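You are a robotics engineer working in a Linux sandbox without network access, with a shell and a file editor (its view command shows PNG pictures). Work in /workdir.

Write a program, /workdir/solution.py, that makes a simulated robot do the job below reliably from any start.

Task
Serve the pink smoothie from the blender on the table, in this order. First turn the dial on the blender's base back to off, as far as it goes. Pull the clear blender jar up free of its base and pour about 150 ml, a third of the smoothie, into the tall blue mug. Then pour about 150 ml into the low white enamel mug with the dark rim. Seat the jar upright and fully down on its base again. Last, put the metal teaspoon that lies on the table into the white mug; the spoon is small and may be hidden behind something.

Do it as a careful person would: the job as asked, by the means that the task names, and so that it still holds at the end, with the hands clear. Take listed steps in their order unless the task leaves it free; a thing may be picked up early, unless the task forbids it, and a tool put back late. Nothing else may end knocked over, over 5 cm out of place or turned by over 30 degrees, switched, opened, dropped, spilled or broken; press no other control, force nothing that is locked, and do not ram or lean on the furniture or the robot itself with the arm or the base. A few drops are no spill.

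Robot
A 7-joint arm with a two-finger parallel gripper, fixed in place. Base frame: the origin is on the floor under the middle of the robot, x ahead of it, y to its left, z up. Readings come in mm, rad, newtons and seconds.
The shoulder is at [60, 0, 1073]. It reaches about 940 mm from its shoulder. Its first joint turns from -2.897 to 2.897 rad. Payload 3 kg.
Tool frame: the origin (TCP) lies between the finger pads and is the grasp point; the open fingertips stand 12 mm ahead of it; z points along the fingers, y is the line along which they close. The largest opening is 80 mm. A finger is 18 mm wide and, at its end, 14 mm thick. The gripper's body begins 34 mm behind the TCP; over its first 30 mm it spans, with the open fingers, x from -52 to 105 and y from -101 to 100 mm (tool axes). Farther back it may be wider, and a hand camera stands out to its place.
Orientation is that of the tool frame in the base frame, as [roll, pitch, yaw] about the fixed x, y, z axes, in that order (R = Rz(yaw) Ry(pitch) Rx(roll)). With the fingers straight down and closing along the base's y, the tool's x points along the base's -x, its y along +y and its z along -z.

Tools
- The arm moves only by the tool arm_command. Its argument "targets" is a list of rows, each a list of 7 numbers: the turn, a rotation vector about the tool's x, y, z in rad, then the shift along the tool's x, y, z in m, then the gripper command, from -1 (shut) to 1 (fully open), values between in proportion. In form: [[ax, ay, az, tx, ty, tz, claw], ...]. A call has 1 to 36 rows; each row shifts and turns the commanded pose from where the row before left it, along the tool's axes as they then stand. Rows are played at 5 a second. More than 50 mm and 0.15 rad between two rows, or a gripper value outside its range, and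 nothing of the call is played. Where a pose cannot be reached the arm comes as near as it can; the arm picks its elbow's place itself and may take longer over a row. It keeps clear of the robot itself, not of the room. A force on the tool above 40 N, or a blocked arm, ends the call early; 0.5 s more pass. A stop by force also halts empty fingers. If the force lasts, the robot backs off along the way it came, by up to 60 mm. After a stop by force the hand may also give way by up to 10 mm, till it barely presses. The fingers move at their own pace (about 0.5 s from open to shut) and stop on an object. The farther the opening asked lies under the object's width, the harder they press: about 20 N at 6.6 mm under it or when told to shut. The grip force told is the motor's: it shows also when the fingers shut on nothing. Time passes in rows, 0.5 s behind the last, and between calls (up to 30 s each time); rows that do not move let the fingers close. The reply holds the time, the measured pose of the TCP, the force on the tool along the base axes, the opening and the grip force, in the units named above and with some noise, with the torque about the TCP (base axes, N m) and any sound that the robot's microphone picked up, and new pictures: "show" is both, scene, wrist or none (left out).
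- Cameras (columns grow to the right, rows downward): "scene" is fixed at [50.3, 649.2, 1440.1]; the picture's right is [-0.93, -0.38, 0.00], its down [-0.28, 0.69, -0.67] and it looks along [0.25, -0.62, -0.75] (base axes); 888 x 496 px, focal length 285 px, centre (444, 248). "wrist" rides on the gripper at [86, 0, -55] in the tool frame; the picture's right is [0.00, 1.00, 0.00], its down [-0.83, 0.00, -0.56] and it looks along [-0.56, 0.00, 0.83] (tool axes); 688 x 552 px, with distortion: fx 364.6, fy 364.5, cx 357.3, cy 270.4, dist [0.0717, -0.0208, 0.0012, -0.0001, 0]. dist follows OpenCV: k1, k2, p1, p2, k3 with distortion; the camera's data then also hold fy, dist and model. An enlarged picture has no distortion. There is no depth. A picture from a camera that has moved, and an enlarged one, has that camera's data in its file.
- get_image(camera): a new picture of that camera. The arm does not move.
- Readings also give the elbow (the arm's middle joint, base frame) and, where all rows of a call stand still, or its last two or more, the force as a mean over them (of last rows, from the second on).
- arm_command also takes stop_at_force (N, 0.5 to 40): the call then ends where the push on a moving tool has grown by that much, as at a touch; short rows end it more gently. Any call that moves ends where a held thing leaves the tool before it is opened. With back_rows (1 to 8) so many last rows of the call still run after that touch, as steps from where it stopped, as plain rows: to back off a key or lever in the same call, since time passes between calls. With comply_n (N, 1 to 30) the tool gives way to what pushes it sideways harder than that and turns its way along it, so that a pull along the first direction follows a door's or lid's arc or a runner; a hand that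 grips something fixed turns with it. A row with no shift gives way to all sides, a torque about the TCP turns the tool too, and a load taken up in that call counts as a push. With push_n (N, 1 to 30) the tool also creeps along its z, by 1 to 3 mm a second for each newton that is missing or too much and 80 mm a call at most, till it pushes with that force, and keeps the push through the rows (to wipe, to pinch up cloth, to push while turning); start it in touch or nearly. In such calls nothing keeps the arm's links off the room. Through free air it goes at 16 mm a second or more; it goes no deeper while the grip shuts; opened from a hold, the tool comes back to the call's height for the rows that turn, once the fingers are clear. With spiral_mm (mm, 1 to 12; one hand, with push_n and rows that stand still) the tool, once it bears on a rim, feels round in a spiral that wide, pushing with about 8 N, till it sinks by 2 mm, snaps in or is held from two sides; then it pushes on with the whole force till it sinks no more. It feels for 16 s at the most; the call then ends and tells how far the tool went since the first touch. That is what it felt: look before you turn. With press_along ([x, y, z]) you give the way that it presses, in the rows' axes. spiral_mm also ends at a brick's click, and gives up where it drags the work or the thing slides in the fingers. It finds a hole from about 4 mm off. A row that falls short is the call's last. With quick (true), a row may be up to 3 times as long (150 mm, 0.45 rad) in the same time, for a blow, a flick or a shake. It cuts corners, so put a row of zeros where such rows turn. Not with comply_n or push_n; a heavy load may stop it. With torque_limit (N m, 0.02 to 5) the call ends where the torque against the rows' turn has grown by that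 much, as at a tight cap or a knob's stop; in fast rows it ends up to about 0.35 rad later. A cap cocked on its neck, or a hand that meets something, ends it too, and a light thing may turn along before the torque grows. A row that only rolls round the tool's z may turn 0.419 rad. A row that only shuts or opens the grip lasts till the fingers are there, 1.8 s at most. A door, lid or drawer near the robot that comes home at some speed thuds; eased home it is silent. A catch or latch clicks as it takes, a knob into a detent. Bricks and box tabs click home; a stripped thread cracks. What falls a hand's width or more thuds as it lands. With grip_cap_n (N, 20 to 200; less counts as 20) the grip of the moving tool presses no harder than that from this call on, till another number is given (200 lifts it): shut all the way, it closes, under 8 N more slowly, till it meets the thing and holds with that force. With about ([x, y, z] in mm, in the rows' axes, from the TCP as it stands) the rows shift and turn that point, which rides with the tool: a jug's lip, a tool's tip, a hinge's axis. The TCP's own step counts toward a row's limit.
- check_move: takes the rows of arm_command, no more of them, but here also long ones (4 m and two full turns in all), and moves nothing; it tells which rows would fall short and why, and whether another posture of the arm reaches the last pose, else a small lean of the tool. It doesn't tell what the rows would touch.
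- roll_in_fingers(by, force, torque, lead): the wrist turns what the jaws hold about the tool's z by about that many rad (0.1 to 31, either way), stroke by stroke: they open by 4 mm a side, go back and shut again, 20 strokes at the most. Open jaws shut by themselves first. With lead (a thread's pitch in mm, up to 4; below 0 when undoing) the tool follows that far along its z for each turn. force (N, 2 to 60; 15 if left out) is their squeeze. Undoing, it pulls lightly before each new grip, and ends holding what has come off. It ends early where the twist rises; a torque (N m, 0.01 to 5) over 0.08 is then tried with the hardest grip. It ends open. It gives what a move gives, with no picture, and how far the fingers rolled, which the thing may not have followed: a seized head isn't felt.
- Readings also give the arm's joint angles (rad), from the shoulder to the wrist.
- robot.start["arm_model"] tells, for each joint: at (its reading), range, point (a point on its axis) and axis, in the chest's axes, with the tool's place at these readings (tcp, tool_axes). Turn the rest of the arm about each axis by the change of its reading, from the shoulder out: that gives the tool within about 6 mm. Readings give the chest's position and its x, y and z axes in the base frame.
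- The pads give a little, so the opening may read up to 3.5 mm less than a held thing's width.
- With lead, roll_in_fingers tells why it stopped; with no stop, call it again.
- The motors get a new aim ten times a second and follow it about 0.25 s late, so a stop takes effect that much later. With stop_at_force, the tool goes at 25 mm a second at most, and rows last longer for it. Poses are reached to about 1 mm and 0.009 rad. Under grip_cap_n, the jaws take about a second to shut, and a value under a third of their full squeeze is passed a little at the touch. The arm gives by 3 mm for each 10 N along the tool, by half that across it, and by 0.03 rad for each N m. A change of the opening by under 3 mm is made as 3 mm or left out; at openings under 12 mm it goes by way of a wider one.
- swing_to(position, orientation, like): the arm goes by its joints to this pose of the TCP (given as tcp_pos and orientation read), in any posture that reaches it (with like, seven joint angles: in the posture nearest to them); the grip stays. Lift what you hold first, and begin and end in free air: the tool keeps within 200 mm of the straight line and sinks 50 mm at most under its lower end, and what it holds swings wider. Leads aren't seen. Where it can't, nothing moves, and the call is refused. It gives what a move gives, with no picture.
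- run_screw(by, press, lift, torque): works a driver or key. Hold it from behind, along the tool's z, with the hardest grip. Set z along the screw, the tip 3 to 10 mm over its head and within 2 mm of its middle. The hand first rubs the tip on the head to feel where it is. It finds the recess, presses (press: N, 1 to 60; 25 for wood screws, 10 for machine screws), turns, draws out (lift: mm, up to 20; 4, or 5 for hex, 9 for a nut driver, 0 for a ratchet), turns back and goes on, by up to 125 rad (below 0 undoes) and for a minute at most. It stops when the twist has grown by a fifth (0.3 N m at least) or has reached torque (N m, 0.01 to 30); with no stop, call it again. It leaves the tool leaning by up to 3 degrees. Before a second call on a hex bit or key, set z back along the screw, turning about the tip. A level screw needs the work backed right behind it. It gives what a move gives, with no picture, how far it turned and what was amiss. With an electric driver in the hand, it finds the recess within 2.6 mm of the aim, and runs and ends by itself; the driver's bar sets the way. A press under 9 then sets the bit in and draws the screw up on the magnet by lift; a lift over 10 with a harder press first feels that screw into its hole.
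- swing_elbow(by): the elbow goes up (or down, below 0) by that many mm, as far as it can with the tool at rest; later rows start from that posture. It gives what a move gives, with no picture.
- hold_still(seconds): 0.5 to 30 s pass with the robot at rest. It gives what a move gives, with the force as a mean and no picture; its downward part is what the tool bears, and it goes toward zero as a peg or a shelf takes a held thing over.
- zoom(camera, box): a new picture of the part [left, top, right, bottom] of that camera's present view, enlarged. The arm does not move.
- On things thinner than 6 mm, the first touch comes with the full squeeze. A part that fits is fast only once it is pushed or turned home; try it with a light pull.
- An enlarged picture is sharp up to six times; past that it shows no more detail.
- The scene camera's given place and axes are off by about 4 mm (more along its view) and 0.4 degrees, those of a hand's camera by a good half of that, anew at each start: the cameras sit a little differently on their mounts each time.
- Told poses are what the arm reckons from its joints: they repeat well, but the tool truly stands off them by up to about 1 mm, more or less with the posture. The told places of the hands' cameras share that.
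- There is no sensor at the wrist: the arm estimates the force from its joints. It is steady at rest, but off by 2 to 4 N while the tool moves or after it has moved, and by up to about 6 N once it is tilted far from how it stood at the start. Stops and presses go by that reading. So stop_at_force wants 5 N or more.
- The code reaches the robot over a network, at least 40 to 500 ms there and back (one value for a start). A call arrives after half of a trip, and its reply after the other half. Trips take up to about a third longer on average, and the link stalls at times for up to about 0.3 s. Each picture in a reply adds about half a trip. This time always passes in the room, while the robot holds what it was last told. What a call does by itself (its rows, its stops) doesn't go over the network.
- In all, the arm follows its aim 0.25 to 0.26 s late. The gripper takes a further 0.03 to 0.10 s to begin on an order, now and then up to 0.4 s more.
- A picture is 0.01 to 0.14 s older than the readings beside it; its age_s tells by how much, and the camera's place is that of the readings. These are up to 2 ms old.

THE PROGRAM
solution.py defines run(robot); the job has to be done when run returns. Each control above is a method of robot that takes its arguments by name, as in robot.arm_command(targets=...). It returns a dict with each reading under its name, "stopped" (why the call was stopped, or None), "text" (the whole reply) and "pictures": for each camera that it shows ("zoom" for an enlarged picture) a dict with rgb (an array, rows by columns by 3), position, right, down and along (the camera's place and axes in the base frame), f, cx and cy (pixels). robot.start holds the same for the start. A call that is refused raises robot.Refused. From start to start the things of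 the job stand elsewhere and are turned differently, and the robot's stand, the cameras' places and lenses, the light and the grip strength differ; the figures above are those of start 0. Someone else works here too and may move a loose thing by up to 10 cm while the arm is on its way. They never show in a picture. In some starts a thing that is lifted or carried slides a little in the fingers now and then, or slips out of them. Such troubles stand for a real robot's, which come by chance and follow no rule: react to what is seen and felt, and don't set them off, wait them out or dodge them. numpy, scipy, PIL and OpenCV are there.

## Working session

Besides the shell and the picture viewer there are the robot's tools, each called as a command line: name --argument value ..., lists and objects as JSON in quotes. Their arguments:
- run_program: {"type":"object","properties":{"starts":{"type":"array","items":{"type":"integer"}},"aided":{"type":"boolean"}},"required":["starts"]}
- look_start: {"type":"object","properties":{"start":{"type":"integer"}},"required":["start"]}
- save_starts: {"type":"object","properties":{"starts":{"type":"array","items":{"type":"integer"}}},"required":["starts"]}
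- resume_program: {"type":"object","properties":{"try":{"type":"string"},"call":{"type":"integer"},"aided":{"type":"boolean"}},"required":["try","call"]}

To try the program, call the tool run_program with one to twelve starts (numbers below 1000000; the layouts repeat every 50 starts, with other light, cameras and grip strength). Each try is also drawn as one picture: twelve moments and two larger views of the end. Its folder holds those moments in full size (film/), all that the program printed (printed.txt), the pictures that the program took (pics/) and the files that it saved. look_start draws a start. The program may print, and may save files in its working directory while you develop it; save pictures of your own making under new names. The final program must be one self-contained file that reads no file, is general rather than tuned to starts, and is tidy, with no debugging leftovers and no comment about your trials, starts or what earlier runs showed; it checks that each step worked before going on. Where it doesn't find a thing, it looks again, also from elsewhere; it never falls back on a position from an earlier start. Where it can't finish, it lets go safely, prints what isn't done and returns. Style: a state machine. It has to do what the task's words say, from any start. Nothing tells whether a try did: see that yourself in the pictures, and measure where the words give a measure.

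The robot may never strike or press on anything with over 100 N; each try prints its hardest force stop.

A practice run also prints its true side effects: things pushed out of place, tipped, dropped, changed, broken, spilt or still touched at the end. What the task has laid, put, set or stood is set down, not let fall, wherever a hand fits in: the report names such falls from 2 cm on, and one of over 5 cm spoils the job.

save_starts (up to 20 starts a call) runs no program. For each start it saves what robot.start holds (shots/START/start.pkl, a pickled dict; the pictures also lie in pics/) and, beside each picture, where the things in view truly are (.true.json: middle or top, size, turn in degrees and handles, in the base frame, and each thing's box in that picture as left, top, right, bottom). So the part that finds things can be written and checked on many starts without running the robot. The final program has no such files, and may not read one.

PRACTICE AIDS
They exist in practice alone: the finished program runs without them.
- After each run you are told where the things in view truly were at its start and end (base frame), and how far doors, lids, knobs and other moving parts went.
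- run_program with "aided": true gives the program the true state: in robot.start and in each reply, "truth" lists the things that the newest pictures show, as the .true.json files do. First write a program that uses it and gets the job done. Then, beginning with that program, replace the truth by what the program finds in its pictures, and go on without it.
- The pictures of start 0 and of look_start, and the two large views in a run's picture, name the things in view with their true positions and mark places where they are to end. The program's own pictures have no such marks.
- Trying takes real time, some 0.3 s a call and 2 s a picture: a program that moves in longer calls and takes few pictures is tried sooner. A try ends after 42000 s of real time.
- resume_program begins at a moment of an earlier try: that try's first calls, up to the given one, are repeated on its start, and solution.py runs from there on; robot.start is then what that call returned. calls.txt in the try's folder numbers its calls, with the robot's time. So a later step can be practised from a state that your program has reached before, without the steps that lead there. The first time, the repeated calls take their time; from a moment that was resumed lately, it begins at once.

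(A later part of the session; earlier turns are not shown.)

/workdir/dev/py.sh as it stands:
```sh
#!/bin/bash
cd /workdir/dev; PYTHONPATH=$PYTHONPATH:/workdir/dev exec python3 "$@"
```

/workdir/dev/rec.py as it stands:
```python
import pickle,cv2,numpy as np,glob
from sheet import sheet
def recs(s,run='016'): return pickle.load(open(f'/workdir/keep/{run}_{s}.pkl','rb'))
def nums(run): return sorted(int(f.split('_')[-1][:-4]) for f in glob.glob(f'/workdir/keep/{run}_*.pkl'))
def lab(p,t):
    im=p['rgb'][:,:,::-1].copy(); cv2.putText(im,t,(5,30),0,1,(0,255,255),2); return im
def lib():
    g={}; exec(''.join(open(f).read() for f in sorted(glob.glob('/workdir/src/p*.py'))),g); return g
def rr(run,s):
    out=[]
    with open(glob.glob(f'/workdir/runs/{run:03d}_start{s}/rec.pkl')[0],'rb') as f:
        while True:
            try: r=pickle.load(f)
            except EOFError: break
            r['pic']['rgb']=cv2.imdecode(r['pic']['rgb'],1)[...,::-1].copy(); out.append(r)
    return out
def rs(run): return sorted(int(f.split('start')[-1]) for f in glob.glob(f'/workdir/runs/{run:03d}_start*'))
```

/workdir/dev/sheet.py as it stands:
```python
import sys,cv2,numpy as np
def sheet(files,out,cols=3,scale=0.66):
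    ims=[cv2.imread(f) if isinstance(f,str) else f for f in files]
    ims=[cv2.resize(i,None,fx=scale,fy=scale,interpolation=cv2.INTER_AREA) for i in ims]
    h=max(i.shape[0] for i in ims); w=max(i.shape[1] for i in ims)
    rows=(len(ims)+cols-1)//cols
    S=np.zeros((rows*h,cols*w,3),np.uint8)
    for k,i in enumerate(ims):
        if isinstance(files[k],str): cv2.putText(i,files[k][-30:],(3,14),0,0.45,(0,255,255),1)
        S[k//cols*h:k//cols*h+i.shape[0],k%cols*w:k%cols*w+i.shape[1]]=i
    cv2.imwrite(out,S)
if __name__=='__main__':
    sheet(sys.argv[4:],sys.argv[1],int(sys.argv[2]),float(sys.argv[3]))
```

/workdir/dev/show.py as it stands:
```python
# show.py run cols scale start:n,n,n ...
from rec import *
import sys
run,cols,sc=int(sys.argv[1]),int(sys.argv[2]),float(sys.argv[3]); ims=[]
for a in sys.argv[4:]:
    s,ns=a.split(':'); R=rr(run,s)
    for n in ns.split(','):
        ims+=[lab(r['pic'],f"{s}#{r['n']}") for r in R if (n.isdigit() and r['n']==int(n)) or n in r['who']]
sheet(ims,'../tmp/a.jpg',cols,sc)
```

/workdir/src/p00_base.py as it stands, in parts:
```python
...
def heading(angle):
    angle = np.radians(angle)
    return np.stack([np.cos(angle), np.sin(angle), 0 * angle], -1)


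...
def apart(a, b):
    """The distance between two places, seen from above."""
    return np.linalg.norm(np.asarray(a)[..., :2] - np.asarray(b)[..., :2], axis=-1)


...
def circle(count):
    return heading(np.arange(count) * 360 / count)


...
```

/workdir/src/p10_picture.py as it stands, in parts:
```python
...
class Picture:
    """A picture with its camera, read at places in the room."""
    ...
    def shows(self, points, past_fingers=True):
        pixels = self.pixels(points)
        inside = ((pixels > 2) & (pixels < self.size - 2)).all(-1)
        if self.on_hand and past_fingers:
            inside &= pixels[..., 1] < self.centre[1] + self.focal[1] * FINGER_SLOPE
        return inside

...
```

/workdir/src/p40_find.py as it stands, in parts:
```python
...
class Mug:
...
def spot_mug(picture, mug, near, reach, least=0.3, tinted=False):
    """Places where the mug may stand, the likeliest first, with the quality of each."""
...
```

```bash
cd /workdir; echo 3003; sed -n '/== PICK_SPOON 124/,/== PICK_SPOON 231/p' runs/029_start3003/log.txt | grep -v "zoom\|get_image"| cut -c1-200; echo 3022; sed -n '/== MAKE_ROOM 34/,/== TURN_DIAL/p' runs/029_start3022/log.txt | grep -v "zoom\|get_image"| cut -c1-400 | head -12; echo 2029;  sed -n '/== TURN_DIAL 65/,/== RETURN/p' runs/029_start2029/log.txt | grep -v "zoom\|get_image\|swing"| cut -c1-170; echo 3015;  sed -n '/== TURN_DIAL 39/,/== MAKE_ROOM 93/p' runs/029_start3015/log.txt | grep -v "zoom\|get_image\|swing"| cut -c1-170 | head -14
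```

```text
3003
== PICK_SPOON 124.4
  #78 swing_to t153.6 real530 cpu26.4 qerr 0.05
   > look_at_spoon (True, array([293.8, 243.8, 760. ]), (array([288.5, 241. , 760. ]), np.float64(35.04100241859756)), array([0.5, 1. , 0. ]))
  #82 swing_to t162.8 real564 cpu5.1 qerr 0.06
  #83 swing_to t165.0 real569 cpu0.0 qerr 0.02
  #84 arm_command t168.3 real575 cpu0.0 rows5 p[257.4 218.8 856.8] F[ 1.2  2.  -0.3] w30.4 | out of reach, approached as far as the arm can: row 3 (row 3: the arm can't take that pose from this postur
  #85 arm_command t170.1 real578 cpu0.0 rows6 p[256.4 219.4 923.7] F[ 0.2  1.7 -1.5] w30.4
PICK_SPOON: the hand met something beside the spoon
== PICK_SPOON 170.1
  #86 swing_to t172.6 real582 cpu0.3 qerr 0.05
  #87 swing_to t175.0 real586 cpu0.0 qerr 0.03
   > look_at_spoon (True, array([288.5, 241. , 760. ]), (array([288.7, 241.1, 760. ]), np.float64(35.044554525894654)), array([0.7, 1.1, 0. ]))
  #91 swing_to t184.3 real611 cpu4.7 qerr 0.15
  #92 swing_to t187.2 real617 cpu0.0 qerr 0.11
  #93 arm_command t191.0 real623 cpu0.0 rows4 p[257.3 219.2 853.1] F[0.6 1.2 0.9] w30.4 | out of reach, approached as far as the arm can: row 3 (row 3: joint 3 at its end (1 is at the shoulder); short
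  #94 arm_command t193.1 real627 cpu0.0 rows6 p[256.7 218.3 924.3] F[ 1.1  0.8 -1. ] w30.4
PICK_SPOON: the hand met something beside the spoon
== PICK_SPOON 193.1
  #95 swing_to t196.1 real633 cpu0.3 qerr 0.01
  #96 swing_to t198.6 real638 cpu0.0 qerr 0.01
   > look_at_spoon (True, array([288.7, 241.1, 760. ]), (array([288.8, 239.8, 760. ]), np.float64(34.9742144823248)), array([ 0.8, -0.2,  0. ]))
   > pick (False, None, 30.4)
== DRAG_SPOON 198.6
  #100 swing_to t218.0 real739 cpu15.6 qerr 0.05
   > go_over (46.5, array([-33.5,  38.5,   0. ]), (array([280.9, 262.7, 760. ]), np.float64(69.9742144823248)), np.float64(12.000000000000018))
  #101 arm_command t219.2 real742 cpu0.0 rows2 p[326.5 272.5 886.1] F[0.  1.3 0.2] w0.0
  #102 arm_command t223.5 real750 cpu0.0 rows4 p[326.2 272.8 794. ] F[1.2 0.3 0.9] w0.0
  #103 arm_command t226.3 real757 cpu0.0 rows11 p[326.6 273.3 780.9] F[1.1 0.6 1. ] w0.0 STOP stopped in row 11: the force on the tool changed by as much as was asked; the commanded po
   > touch 4.3
  #104 arm_command t227.1 real759 cpu0.0 rows1 p[326.7 272.2 780.6] F[1.1 0.7 3.1] w0.0
  #105 arm_command t230.0 real766 cpu0.0 rows9 p[292.8 311.2 780.1] F[ 2.7 -0.8  4.7] w0.0
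  #106 arm_command t231.8 real770 cpu0.0 rows6 p[292.2 311.1 888.4] F[ 0.8  0.8 -0.1] w0.0
== PICK_SPOON 231.8
3022
== MAKE_ROOM 34.0
  #23 swing_to t36.3 real92 cpu0.5 qerr 0.01
   > spot_mug [(2, np.float64(0.66))]
   > look_at_mug (True, 'blue', array([534.6, 263.3, 760. ]), array([535.6, 263.7, 760. ]), np.float64(5.0), array([-1. , -0.6,  0. ]))
   > parking_places [(array([-192., -112.,    0.]), 12), (array([ 72., -80.,   0.]), 19), (array([-232.,  -96.,    0.]), 12), (array([-224., -136.,    0.]), 12), (array([-256., -160.,    0.]), 12), (array([-152., -128.,    0.]), 12), (array([112., -88.,   0.]), 19), (array([  40., -104.,    0.]), 19), (array([-256.,  104.,    0.]), 19), (array([-256., -200.,    0.]), 12)]
  #26 swing_to t43.2 real111 cpu4.0 qerr 0.02
   > spot_mug [(2, np.float64(0.78))]
  #28 arm_command t45.0 real117 cpu0.0 rows3 p[553.  230.  904.7] F[1.8 0.9 0. ] w29.5
   > spot_mug [(1, np.float64(0.63))]
  #30 arm_command t47.1 real123 cpu0.0 rows1 p[552.  229.6 879.9] F[ 1.5  1.7 -0.3] w29.5
  #31 arm_command t48.4 real128 cpu0.0 rows2 p[552.  229.5 880.1] F[1.7 2.  1.3] w5.8
  #32 arm_command t49.5 real132 cpu0.0 rows2 p[552.3 230.5 891.8] F[ 1.5  0.9 -3.5] w5.5
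2029
== TURN_DIAL 65.1
  #42 arm_command t71.7 real204 cpu0.0 rows2 p[478.6 294.9 944.4] F[-2.6  0.6  1.4] w0.0
  #43 arm_command t73.8 real208 cpu0.0 rows7 p[477.  314.6 852. ] F[-0.4 -0.7 -0.2] w0.0
  #44 arm_command t75.8 real214 cpu0.0 rows2 p[473.1 339.4 829.4] F[-2.5  0.8 -0.2] w0.0
  #45 arm_command t81.5 real227 cpu0.0 rows25 p[485.3 339.  814.1] F[-7.6 -0.5  2.5] w0.0
  #46 arm_command t85.4 real236 cpu0.0 rows16 p[480.7 294.3 942.8] F[-1.4  0.  -0.8] w0.0
== READ_DIAL 85.4
   > read_dial (np.float64(4.949721154159539), array([503.7, 349.9, 822.1]), 0.0)
== MAKE_ROOM 87.7
== TURN_DIAL 87.7
  #50 arm_command t92.1 real250 cpu0.0 rows2 p[480.7 294.5 928.3] F[ 0.1 -1.7  0.2] w0.0
  #51 arm_command t94.3 real254 cpu0.0 rows7 p[478.6 314.3 835.3] F[-3.3  0.4 -0.5] w0.0
  #52 arm_command t96.3 real258 cpu0.0 rows2 p[474.8 338.7 814. ] F[-1.5  1.1 -0.6] w0.0
  #53 arm_command t99.6 real264 cpu0.0 rows13 p[484.5 340.7 813. ] F[-7.  -0.7  3.4] w0.0
  #54 arm_command t103.3 real272 cpu0.0 rows15 p[482.8 293.6 926.1] F[-3.6 -0.6  0.7] w0.0
== READ_DIAL 103.3
   > read_dial (np.float64(1.7874647640974897), array([504.1, 350.3, 822.1]), 0.0)
== RETURN_MUGS 105.8
3015
== TURN_DIAL 39.7
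  #24 arm_command t44.9 real100 cpu0.0 rows2 p[479.4 293.2 942.7] F[0.7 0.6 2.1] w0.0
  #25 arm_command t47.1 real104 cpu0.0 rows7 p[476.5 314.  851.1] F[0.1 0.  1.4] w0.0
  #26 arm_command t49.3 real109 cpu0.0 rows2 p[472.6 338.2 828.6] F[ 0.7 -1.1  0.1] w0.0
  #27 arm_command t55.2 real121 cpu0.0 rows25 p[486.2 338.  813. ] F[-6.8 -2.5  4.8] w0.0
  #28 arm_command t59.3 real130 cpu0.0 rows16 p[480.5 294.4 940.9] F[ 1.2 -0.4  0. ] w0.0
== READ_DIAL 59.3
   > read_dial (np.float64(5.0), array([502.5, 347.9, 822.1]), 0.0)
== MAKE_ROOM 61.6
   > spot_mug [(0, np.float64(0.84))]
   > look_at_mug (True, 'blue', array([265.3, 258.2, 760. ]), array([265.1, 257.5, 760. ]), np.float64(5.5), array([-0.4, -1.8,  0. ]))
   > parking_places [(array([ 0., 56.,  0.]), 12), (array([ 8., 96.,  0.]), 12), (array([  0., -96.,   0.]), 19), (array([48., 96.,  0.]), 19), (array([  40., -104.,    0
   > spot_mug [(1, np.float64(0.86))]
  #37 arm_command t76.9 real172 cpu0.0 rows3 p[281.4 292.1 903.5] F[0.2 0.6 0.7] w30.0
```

```bash
cd /workdir; for d in runs/02[2489]_start*; do grep -H -E "> pick \(True|fingers missed the spoon|held thing left" $d/log.txt | sed -e 's/runs\///' -e 's/\/log.txt//' -e 's/_start/:/' | cut -c1-110; done | awk '{$1=$1};1' | sed -e 's/> pick (True, //' | tr '\n' ';' | fold -w 3000; echo; dev/py.sh show.py 29 4 0.55 3034:look_at_spoon; dev/py.sh - <<'E'
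from rec import *
for r in rr(29,3034):
    if 'look_at_spoon' in r['who'] and r['pic'].get('dist') is not None: print(r['n'],r['truth'].get('coffee spoon'))
E
```

```text
022:0: (-20, 16, -1), 6.4);022:13: (-35, 8, 1), 7.2);022:15: (-50, 8, 1), 8.4);022:16: (-35, 8, 1), 7.2);022:20: (-35, 16, 1), 7.1);022:23: (-35, 16, 1), 6.6);022:25: (-35, 8, 1), 7.0);022:27: (-35, 8, 1), 7.2);022:28: (-35, 16, -1), 7.0);022:32: (-35, 16, 1), 7.2);022:34: (-35, 8, 1), 7.0);022:9: (-35, 16, -1), 7.1);024:501: #38 arm_command t52.2 real143 cpu0.0 rows2 p[ 415.2 479.4 1040. ] F[ 6.5 -3.9 -4. ] w0.0 STOP stopp;024:501:LIFT_JAR: the held thing left the tool;024:552:LIFT_JAR: the held thing left the tool;024:603:LIFT_JAR: the held thing left the tool;024:654:LIFT_JAR: the held thing left the tool;024:705:LIFT_JAR: the held thing left the tool;024:756:LIFT_JAR: the held thing left the tool;024:807:LIFT_JAR: the held thing left the tool;024:807: #45 arm_command t78.7 real219 cpu0.0 rows11 p[ 525.3 -378.5 1094.9] F[ 3.5 3.9 -0.7] w0.0 STOP stop;024:807:LIFT_JAR: stopped in row 4: the held thing left the tool; the commanded pose is now the measured one;024:858:LIFT_JAR: the held thing left the tool;028:2006: (-35, 8, 1), 7.3);028:2008: (-35, 16, 1), 7.0);028:2010: (-50, 16, -1), 8.0);028:2014: (-50, 8, -1), 8.4);028:2017: (-35, 16, 1), 7.0);028:2018: (-35, 8, 1), 7.2);028:2021: (-50, 0, -1), 8.2);028:2024: (-35, 16, 1), 7.0);028:2026:PICK_SPOON: the fingers missed the spoon;028:2026: (-35, 16, -1), 6.7);028:2031: (-35, 16, -1), 7.0);029:2029: (-35, 16, -1), 7.0);029:2030: (-50, 8, 1), 8.1);029:3003: (-35, 16, -1), 7.0);029:3004: #58 arm_command t101.1 real271 cpu0.0 rows3 p[329.4 242.4 899.1] F[-0.6 1. -1.3] w0.0 STOP stoppe;029:3004:RETURN_MUGS: stopped in row 3: the held thing left the tool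; the commanded pose is now the measured o;029:3004: (-50, 0, -1), 8.1);029:3013: (-35, 8, 1), 7.1);029:3014: (-50, 8, -1), 8.2);029:3015: (-50, 8, 1), 8.0);029:3015: #90 swing_to t211.2 real555 cpu0.0 qerr 0.18 STOP the held thing left the tool; the commanded pose;029:3022: (-35, 16, -1), 7.0);029:3033: (-50, 16, 1), 8.1);029:3034: #67 arm_command t200.2 real668 cpu0.0 rows7 p[437.5 262.8 854.9] F[ 1.5 1.1 -0.8] w0.0 STOP stoppe;029:3034:PICK_SPOON: stopped in row 4: the held thing left the tool; the commanded pose is now the measured on;029:3034: (-50, 8, 1), 1.9);029:3034: #95 swing_to t267.5 real934 cpu0.0 qerr 0.54 STOP the held thing left the tool; the commanded pose;
32 {'name': 'coffee spoon', 'centre': [412.0, 302.0, 767.0], 'size': [140.0, 29.0, 14.0], 'yaw': -86.0, 'tilt': 18, 'foot_top_z': [756.0, 779.0], 'handles': [[410.0, 321.0, 767.0]]}
45 {'name': 'coffee spoon', 'centre': [396.0, 237.0, 767.0], 'size': [140.0, 29.0, 14.0], 'yaw': -115.0, 'tilt': 18, 'foot_top_z': [756.0, 779.0], 'handles': [[405.0, 254.0, 767.0]]}
56 {'name': 'coffee spoon', 'centre': [415.0, 218.0, 767.0], 'size': [140.0, 29.0, 14.0], 'yaw': -116.0, 'tilt': 13, 'foot_top_z': [757.0, 778.0], 'handles': [[423.0, 235.0, 767.0]]}
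70 {'name': 'coffee spoon', 'centre': [408.0, 230.0, 767.0], 'size': [140.0, 29.0, 14.0], 'yaw': -120.0, 'tilt': 18, 'foot_top_z': [756.0, 779.0], 'handles': [[417.0, 247.0, 767.0]]}
99 {'name': 'coffee spoon', 'centre': [-50.0, 631.0, 12.0], 'size': [140.0, 29.0, 14.0], 'yaw': -63.0, 'tilt': 176, 'foot_top_z': [1.0, 23.0], 'handles': [[-59.0, 648.0, 13.0]]}
105 {'name': 'coffee spoon', 'centre': [-50.0, 631.0, 12.0], 'size': [140.0, 29.0, 14.0], 'yaw': -63.0, 'tilt': 176, 'foot_top_z': [1.0, 23.0], 'handles': [[-59.0, 648.0, 13.0]]}
110 {'name': 'coffee spoon', 'centre': [-50.0, 631.0, 12.0], 'size': [140.0, 29.0, 14.0], 'yaw': -63.0, 'tilt': 176, 'foot_top_z': [1.0, 23.0], 'handles': [[-59.0, 648.0, 13.0]]}
117 {'name': 'coffee spoon', 'centre': [-50.0, 631.0, 12.0], 'size': [140.0, 29.0, 14.0], 'yaw': -63.0, 'tilt': 176, 'foot_top_z': [1.0, 23.0], 'handles': [[-59.0, 648.0, 13.0]]}
129 {'name': 'coffee spoon', 'centre': [-50.0, 631.0, 12.0], 'size': [140.0, 29.0, 14.0], 'yaw': -63.0, 'tilt': 176, 'foot_top_z': [1.0, 23.0], 'handles': [[-59.0, 648.0, 13.0]]}
135 {'name': 'coffee spoon', 'centre': [-50.0, 631.0, 12.0], 'size': [140.0, 29.0, 14.0], 'yaw': -63.0, 'tilt': 176, 'foot_top_z': [1.0, 23.0], 'handles': [[-59.0, 648.0, 13.0]]}
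141 {'name': 'coffee spoon', 'centre': [-50.0, 631.0, 12.0], 'size': [140.0, 29.0, 14.0], 'yaw': -63.0, 'tilt': 176, 'foot_top_z': [1.0, 23.0], 'handles': [[-59.0, 648.0, 13.0]]}
145 {'name': 'coffee spoon', 'centre': [-50.0, 631.0, 12.0], 'size': [140.0, 29.0, 14.0], 'yaw': -63.0, 'tilt': 176, 'foot_top_z': [1.0, 23.0], 'handles': [[-59.0, 648.0, 13.0]]}
151 {'name': 'coffee spoon', 'centre': [-50.0, 631.0, 12.0], 'size': [140.0, 29.0, 14.0], 'yaw': -63.0, 'tilt': 176, 'foot_top_z': [1.0, 23.0], 'handles': [[-59.0, 648.0, 13.0]]}
158 {'name': 'coffee spoon', 'centre': [-50.0, 631.0, 12.0], 'size': [140.0, 29.0, 14.0], 'yaw': -63.0, 'tilt': 176, 'foot_top_z': [1.0, 23.0], 'handles': [[-59.0, 648.0, 13.0]]}
164 {'name': 'coffee spoon', 'centre': [-50.0, 631.0, 12.0], 'size': [140.0, 29.0, 14.0], 'yaw': -63.0, 'tilt': 176, 'foot_top_z': [1.0, 23.0], 'handles': [[-59.0, 648.0, 13.0]]}
168 {'name': 'coffee spoon', 'centre': [-50.0, 631.0, 12.0], 'size': [140.0, 29.0, 14.0], 'yaw': -63.0, 'tilt': 176, 'foot_top_z': [1.0, 23.0], 'handles': [[-59.0, 648.0, 13.0]]}
173 {'name': 'coffee spoon', 'centre': [-50.0, 631.0, 12.0], 'size': [140.0, 29.0, 14.0], 'yaw': -63.0, 'tilt': 176, 'foot_top_z': [1.0, 23.0], 'handles': [[-59.0, 648.0, 13.0]]}
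179 {'name': 'coffee spoon', 'centre': [-50.0, 631.0, 12.0], 'size': [140.0, 29.0, 14.0], 'yaw': -63.0, 'tilt': 176, 'foot_top_z': [1.0, 23.0], 'handles': [[-59.0, 648.0, 13.0]]}
185 {'name': 'coffee spoon', 'centre': [-50.0, 631.0, 12.0], 'size': [140.0, 29.0, 14.0], 'yaw': -63.0, 'tilt': 176, 'foot_top_z': [1.0, 23.0], 'handles': [[-59.0, 648.0, 13.0]]}
189 {'name': 'coffee spoon', 'centre': [-50.0, 631.0, 12.0], 'size': [140.0, 29.0, 14.0], 'yaw': -63.0, 'tilt': 176, 'foot_top_z': [1.0, 23.0], 'handles': [[-59.0, 648.0, 13.0]]}
```

```bash
cd /workdir; dev/py.sh show.py 29 4 0.6 3034:57,58,71,72 3007:get_image_none 2>/dev/null; grep -n "out of reach" runs/029_start*/log.txt | cut -c1-330; sed -n '/== MAKE_ROOM 34/,/== TURN_DIAL/p' runs/029_start3022/log.txt | grep -v "zoom\|get_image"| cut -c1-170 | sed -n '12,50p'
```

```text
runs/029_start3003/log.txt:129:  #84 arm_command t168.3 real575 cpu0.0 rows5 p[257.4 218.8 856.8] F[ 1.2  2.  -0.3] w30.4 | out of reach, approached as far as the arm can: row 3 (row 3: the arm can't take that pose from this posture; 
runs/029_start3003/log.txt:141:  #93 arm_command t191.0 real623 cpu0.0 rows4 p[257.3 219.2 853.1] F[0.6 1.2 0.9] w30.4 | out of reach, approached as far as the arm can: row 3 (row 3: joint 3 at its end (1 is at the shoulder); short
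  #32 arm_command t49.5 real132 cpu0.0 rows2 p[552.3 230.5 891.8] F[ 1.5  0.9 -3.5] w5.5
  #33 arm_command t59.2 real171 cpu0.0 rows8 p[359.5 118.8 891.5] F[ 1.5 -1.2 -3.5] w5.5
  #34 arm_command t61.5 real196 cpu0.0 rows8 p[359.3 117.5 880.4] F[ 0.6  0.  -0.2] w5.5
   > touch 1.5
  #35 arm_command t62.9 real204 cpu0.0 rows2 p[359.1 117.5 879.5] F[0.3 0.3 1.1] w29.5
  #36 arm_command t64.4 real207 cpu0.0 rows4 p[358.7 117.2 948.8] F[-0.2  1.5 -0.6] w29.5
  #37 swing_to t66.5 real211 cpu0.3 qerr 0.05
   > spot_mug []
   > look_at_mug (False, 'blue', array([343.6, 151.7, 760. ]), array([343.6, 151.7, 760. ]), np.float64(5.0), array([-0. ,  3.7,  0. ]))
  #40 swing_to t73.0 real229 cpu3.8 qerr 0.02
   > look_at_mug (False, 'blue', array([537.8, 263.2, 760. ]), array([343.6, 151.7, 760. ]), np.float64(5.0), array([-0. ,  3.7,  0. ]))
  #42 swing_to t75.4 real237 cpu0.5 qerr 0.03
  #43 swing_to t77.2 real241 cpu0.0 qerr 0.06
   > spot_mug []
   > look_at_mug (False, 'blue', array([163.8, 352. , 760. ]), array([343.6, 151.7, 760. ]), np.float64(5.0), array([-0. ,  3.7,  0. ]))
  #46 swing_to t81.0 real252 cpu0.4 qerr 0.05
  #48 swing_to t83.8 real260 cpu0.5 qerr 0.02
  #50 swing_to t87.7 real270 cpu0.5 qerr 0.11
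   > look_at_mug (False, 'blue', array([198.7, 623.2, 760. ]), array([343.6, 151.7, 760. ]), np.float64(5.0), array([-0. ,  3.7,  0. ]))
  #52 swing_to t90.7 real278 cpu0.3 qerr 0.09
  #53 swing_to t92.7 real282 cpu0.0 qerr 0.36
  #55 swing_to t95.0 real287 cpu0.1 qerr 0.07
  #57 swing_to t97.2 real292 cpu0.1 qerr 0.06
  #59 swing_to t103.5 real314 cpu3.8 qerr 0.09
  #60 swing_to t105.5 real318 cpu0.0 qerr 0.02
   > spot_mug []
   > look_at_mug (False, 'blue', array([344.8, 146.6, 760. ]), array([343.6, 151.7, 760. ]), np.float64(5.0), array([-0. ,  3.7,  0. ]))
  #63 swing_to t110.1 real329 cpu0.3 qerr 0.03
  #65 swing_to t112.9 real337 cpu0.5 qerr 0.03
  #67 swing_to t115.0 real343 cpu0.5 qerr 0.01
   > look_at_mug (False, 'blue', array([202.1, 756.6, 760. ]), array([343.6, 151.7, 760. ]), np.float64(5.0), array([-0. ,  3.7,  0. ]))
  #69 swing_to t118.0 real351 cpu0.6 qerr 0.04
  #70 swing_to t120.2 real355 cpu0.0 qerr 0.02
  #72 swing_to t122.1 real362 cpu0.5 qerr 0.01
   > spot_mug []
   > look_at_mug (False, 'blue', array([200.1, 311.1, 760. ]), array([343.6, 151.7, 760. ]), np.float64(5.0), array([-0. ,  3.7,  0. ]))
  #75 swing_to t125.0 real369 cpu0.1 qerr 0.03
  #77 swing_to t127.7 real376 cpu0.1 qerr 0.01
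  #79 swing_to t130.0 real381 cpu0.1 qerr 0.01
```

View /workdir/tmp/a.jpg

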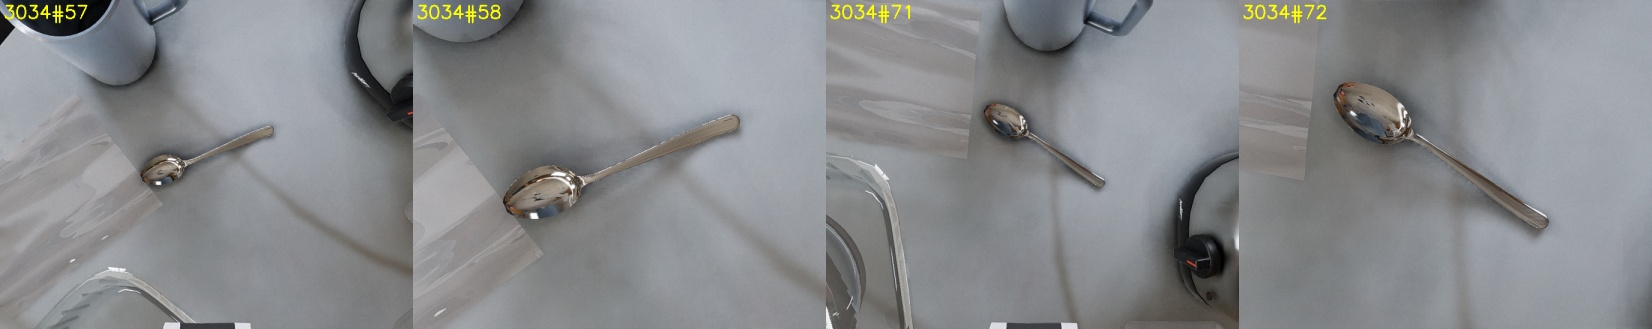

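```bash
cd /workdir; sed -n '/== MAKE_ROOM 34/,/== TURN_DIAL/p' runs/029_start3022/log.txt | grep -E "^  #(38|39|61|62) |spot_mug|look_at_mug \(True" | cut -c1-150; dev/py.sh - <<'E'
from rec import *
globals().update(lib())
ims=[]
for r in rr(29,3022):
    if r['n'] in (38,39,61,62): ims.append(lab(r['pic'],str(r['n']))); print(r['n'],r['truth'].get('tall mug'))
sheet(ims,'../tmp/b.jpg',4,0.65)
E
```

```text
   > spot_mug [(2, np.float64(0.66))]
   > look_at_mug (True, 'blue', array([534.6, 263.3, 760. ]), array([535.6, 263.7, 760. ]), np.float64(5.0), array([-1. , -0.6,  0. ]))
   > spot_mug [(2, np.float64(0.78))]
   > spot_mug [(1, np.float64(0.63))]
  #38 get_image t-1.0 real212 cpu0.0 look_at_mug<g<find_mug
  #39 zoom t-1.0 real215 cpu0.2 look_at_mug<g<find_mug
   > spot_mug []
   > spot_mug []
  #61 get_image t-1.0 real319 cpu0.0 look_at_mug<g<<lambda>
  #62 zoom t-1.0 real322 cpu0.2 look_at_mug<g<<lambda>
   > spot_mug []
   > spot_mug []
   > spot_mug [(0, np.float64(0.54))]
   > look_at_mug (True, 'blue', array([342.3, 147. , 760. ]), array([345.1, 148.2, 760. ]), np.float64(6.000000000000001), array([1.5, 0.3, 0. ]))
38 {'name': 'tall mug', 'centre': [363.0, 150.0, 823.0], 'size': [117.0, 78.0, 125.0], 'yaw': 6.0, 'tilt': 0, 'foot_top_z': [760.0, 885.0], 'handles': [[414.0, 155.0, 831.0]]}
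39 {'name': 'tall mug', 'centre': [363.0, 150.0, 823.0], 'size': [117.0, 78.0, 125.0], 'yaw': 6.0, 'tilt': 0, 'foot_top_z': [760.0, 885.0], 'handles': [[414.0, 155.0, 831.0]]}
61 {'name': 'tall mug', 'centre': [363.0, 150.0, 823.0], 'size': [117.0, 78.0, 125.0], 'yaw': 6.0, 'tilt': 0, 'foot_top_z': [760.0, 885.0], 'handles': [[414.0, 155.0, 831.0]]}
62 {'name': 'tall mug', 'centre': [363.0, 150.0, 823.0], 'size': [117.0, 78.0, 125.0], 'yaw': 6.0, 'tilt': 0, 'foot_top_z': [760.0, 885.0], 'handles': [[414.0, 155.0, 831.0]]}
```

View /workdir/tmp/b.jpg

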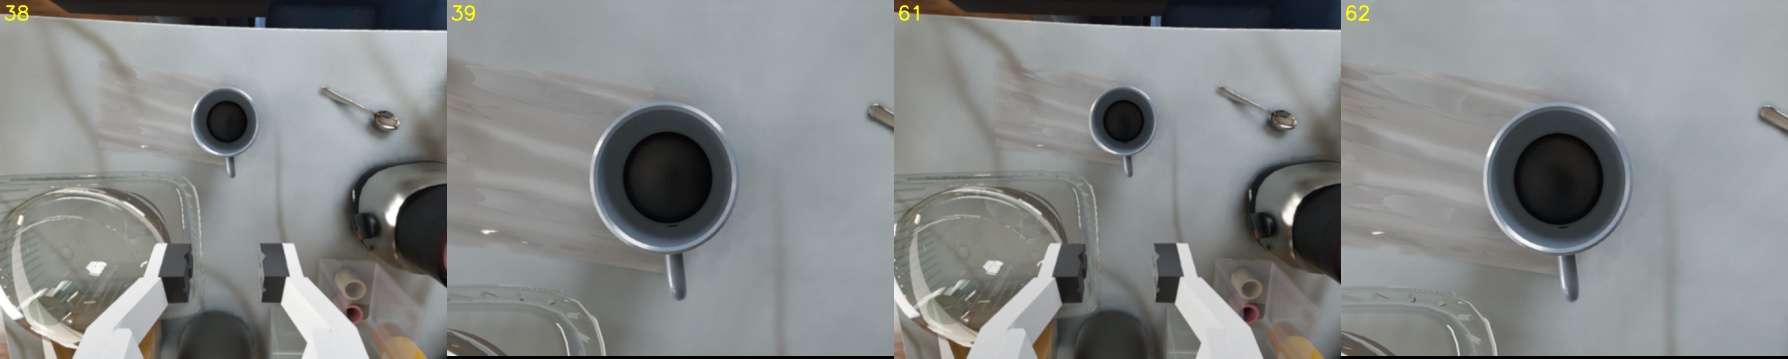

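```bash
cd /workdir; cat > dev/h6.py <<'E'
from rec import *
import sys
globals().update(lib())
np.set_printoptions(suppress=True,precision=2,linewidth=200)
out=[]
for run in map(int,sys.argv[1:]):
  for s in rs(run):
    try: R=rr(run,s)
    except IndexError: continue
    rows=[]
    for r in R[:60]:
        t=r['truth'].get('tall mug')
        if not t or r['blender'] is None or r['mugs']['blue'][2]>0: continue
        kind='over' if 'overviews' in r['who'] else ('wide' if r['pic'].get('dist') is not None else 'close') if 'look_at_mug' in r['who'] else 'conf' if 'confirm_mug' in r['who'] else None
        if not kind: continue
        at=np.r_[t['centre'][:2],760]-heading(t['yaw'])*19.5
        p=Picture(r['pic'],mount_error=r['mount']); m=Mug('blue',125,39,34.3,5,10,at)
        if not p.shows(m.top+circle(8)*39).all() or (kind in('wide','close') and apart(p.eye,at)>140): continue
        g=spot_mug(p,m,at,10,0.0); n=spot_mug(p,m,at,10,0.0,True)
        false=[0,0]
        if kind=='over' and len([x for x in rows if x[0]=='over'])<3:
            false=[max([q for a,q in spot_mug(p,m,r['blender'],520,0.0,tn) if apart(a,at)>50 and apart(a,r['blender'])>110]+[0]) for tn in (False,True)]
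        rows.append((kind,g[0][1] if g else 0,n[0][1] if n else 0,*false))
    o='%d %4d'%(run,s)
    for k in ('over','wide','close','conf'):
        v=np.array([x[1:] for x in rows if x[0]==k])
        if len(v): o+=' | %s %.2f %.2f'%(k,*(v[:,:2].max(0) if k=='over' else v[:,:2].min(0)))+(' false %.2f %.2f'%tuple(v[:,2:].max(0)) if k=='over' else '')
    print(o,flush=True)
E
(dev/py.sh h6.py 29 22 > tmp/h6a.txt 2>&1 & dev/py.sh h6.py 28 27 20 > tmp/h6b.txt 2>&1; wait); cat tmp/h6a.txt tmp/h6b.txt
```

```text
29 2029 | over 0.87 0.87 false 0.48 0.60 | wide 0.83 0.83 | close 0.67 0.77
29 2030 | over 0.84 0.84 false 0.60 0.73 | wide 0.82 0.82 | close 0.83 0.83 | conf 0.80 0.80
29 3003 | over 0.87 0.87 false 0.15 0.59 | wide 0.83 0.83 | close 0.75 0.79
29 3004 | over 0.86 0.86 false 0.46 0.63 | wide 0.84 0.84 | close 0.52 0.83
29 3007 | over 0.88 0.88 false 0.46 0.67 | wide 0.85 0.85 | close 0.79 0.79
29 3013 | over 0.86 0.87 false 0.53 0.67 | wide 0.73 0.84 | close 0.58 0.77
29 3014 | over 0.86 0.86 false 0.56 0.65 | wide 0.83 0.83 | close 0.75 0.75
29 3015 | over 0.87 0.87 false 0.57 0.78 | wide 0.83 0.83 | close 0.75 0.75
29 3022 | over 0.85 0.85 false 0.50 0.67 | wide 0.64 0.81 | close 0.41 0.79
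29 3033 | over 0.87 0.87 false 0.51 0.63 | wide 0.84 0.84 | close 0.82 0.85
29 3034 | over 0.88 0.88 false 0.57 0.72 | wide 0.85 0.85 | close 0.85 0.85
29 3035 | over 0.86 0.86 false 0.47 0.62 | wide 0.83 0.83 | close 0.77 0.79
22    0 | over 0.84 0.84 false 0.45 0.55 | wide 0.81 0.81 | close 0.75 0.79 | conf 0.81 0.81
22    9 | over 0.87 0.87 false 0.52 0.62 | wide 0.83 0.83 | close 0.58 0.77 | conf 0.81 0.81
22   13 | over 0.87 0.87 false 0.54 0.65 | wide 0.78 0.83 | close 0.70 0.77
22   15 | over 0.87 0.87 false 0.47 0.53 | wide 0.83 0.83 | close 0.75 0.83
22   16 | over 0.87 0.87 false 0.51 0.68 | wide 0.83 0.83 | close 0.63 0.80
22   20 | over 0.85 0.85 false 0.58 0.63 | wide 0.83 0.83 | close 0.84 0.84
22   23 | over 0.84 0.84 false 0.59 0.83 | wide 0.83 0.83 | close 0.83 0.83
22   25 | over 0.86 0.86 false 0.46 0.59 | wide 0.83 0.83 | close 0.66 0.78
22   27 | over 0.86 0.86 false 0.49 0.59 | wide 0.83 0.83 | close 0.84 0.84
22   28 | over 0.86 0.86 false 0.47 0.50 | wide 0.83 0.83 | close 0.84 0.84 | conf 0.78 0.78
22   32 | over 0.85 0.85 false 0.45 0.68 | wide 0.82 0.82 | close 0.80 0.83
22   34 | over 0.87 0.87 false 0.45 0.64 | wide 0.84 0.84 | close 0.84 0.84
28 2006 | over 0.86 0.86 false 0.49 0.57 | wide 0.83 0.83 | close 0.77 0.83
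28 2008 | over 0.88 0.88 false 0.58 0.74 | wide 0.84 0.84 | close 0.84 0.84
28 2010 | over 0.85 0.85 false 0.49 0.60 | wide 0.83 0.83 | close 0.79 0.80
28 2014 | over 0.84 0.84 false 0.48 0.65 | wide 0.82 0.82 | close 0.59 0.79
28 2017 | over 0.89 0.89 false 0.00 0.60 | wide 0.84 0.84 | close 0.78 0.84 | conf 0.79 0.79
28 2018 | over 0.86 0.86 false 0.55 0.59 | wide 0.82 0.82 | close 0.82 0.82
28 2021 | over 0.86 0.86 false 0.49 0.68 | wide 0.84 0.84 | close 0.75 0.84 | conf 0.76 0.76
28 2024 | over 0.88 0.88 false 0.47 0.61 | wide 0.84 0.84 | close 0.79 0.85
28 2026 | over 0.86 0.86 false 0.48 0.61 | wide 0.79 0.83 | close 0.53 0.78
28 2029 | over 0.86 0.86 false 0.46 0.60 | wide 0.30 0.30 | close 0.25 0.30
28 2030 | over 0.84 0.84 false 0.60 0.73 | wide 0.82 0.82 | close 0.83 0.83 | conf 0.80 0.80
28 2031 | over 0.86 0.86 false 0.49 0.61 | wide 0.80 0.83 | close 0.62 0.80
27 1511 | over 0.87 0.87 false 0.54 0.81 | wide 0.74 0.74 | close 0.76 0.76
27 1561 | over 0.86 0.86 false 0.50 0.69 | wide 0.75 0.75 | close 0.76 0.76
27 1611 | over 0.87 0.87 false 0.56 0.67 | wide 0.84 0.84 | close 0.73 0.85
27 1661 | over 0.84 0.84 false 0.55 0.66 | wide 0.84 0.84 | close 0.84 0.84
27 1711 | over 0.85 0.85 false 0.48 0.65 | wide 0.82 0.82 | close 0.78 0.78
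27 1761 | over 0.86 0.86 false 0.53 0.64 | wide 0.84 0.84 | close 0.76 0.76
27 1811 | over 0.85 0.85 false 0.50 0.66 | wide 0.79 0.79 | close 0.75 0.75
27 1861 | over 0.86 0.86 false 0.54 0.76 | wide 0.83 0.83 | close 0.75 0.75
20    1 | over 0.84 0.84 false 0.46 0.67 | wide 0.77 0.81 | close 0.50 0.77
20    2 | over 0.84 0.84 false 0.47 0.52 | wide 0.81 0.81 | close 0.83 0.83
20    3 | over 0.86 0.86 false 0.00 0.59 | wide 0.81 0.81 | close 0.82 0.82
20    4 | over 0.85 0.85 false 0.00 0.59 | wide 0.76 0.82 | close 0.56 0.84
20    5 | over 0.86 0.86 false 0.53 0.79 | wide 0.83 0.83 | close 0.84 0.84
20    7 | over 0.88 0.88 false 0.46 0.61 | wide 0.84 0.84 | close 0.74 0.78 | conf 0.77 0.77
20   11 | over 0.85 0.85 false 0.60 0.76 | wide 0.82 0.82 | close 0.69 0.76
20   12 | over 0.86 0.86 false 0.58 0.70 | wide 0.84 0.84 | close 0.85 0.85
20   13 | over 0.86 0.86 false 0.52 0.65 | wide 0.83 0.83 | close 0.68 0.77
20   19 | over 0.85 0.85 false 0.56 0.77 | wide 0.81 0.81 | close 0.55 0.78 | conf 0.83 0.83
20   22 | over 0.86 0.86 false 0.00 0.58 | wide 0.67 0.82 | close 0.53 0.78
20  200 | over 0.85 0.85 false 0.47 0.50 | wide 0.82 0.82 | close 0.62 0.77
```

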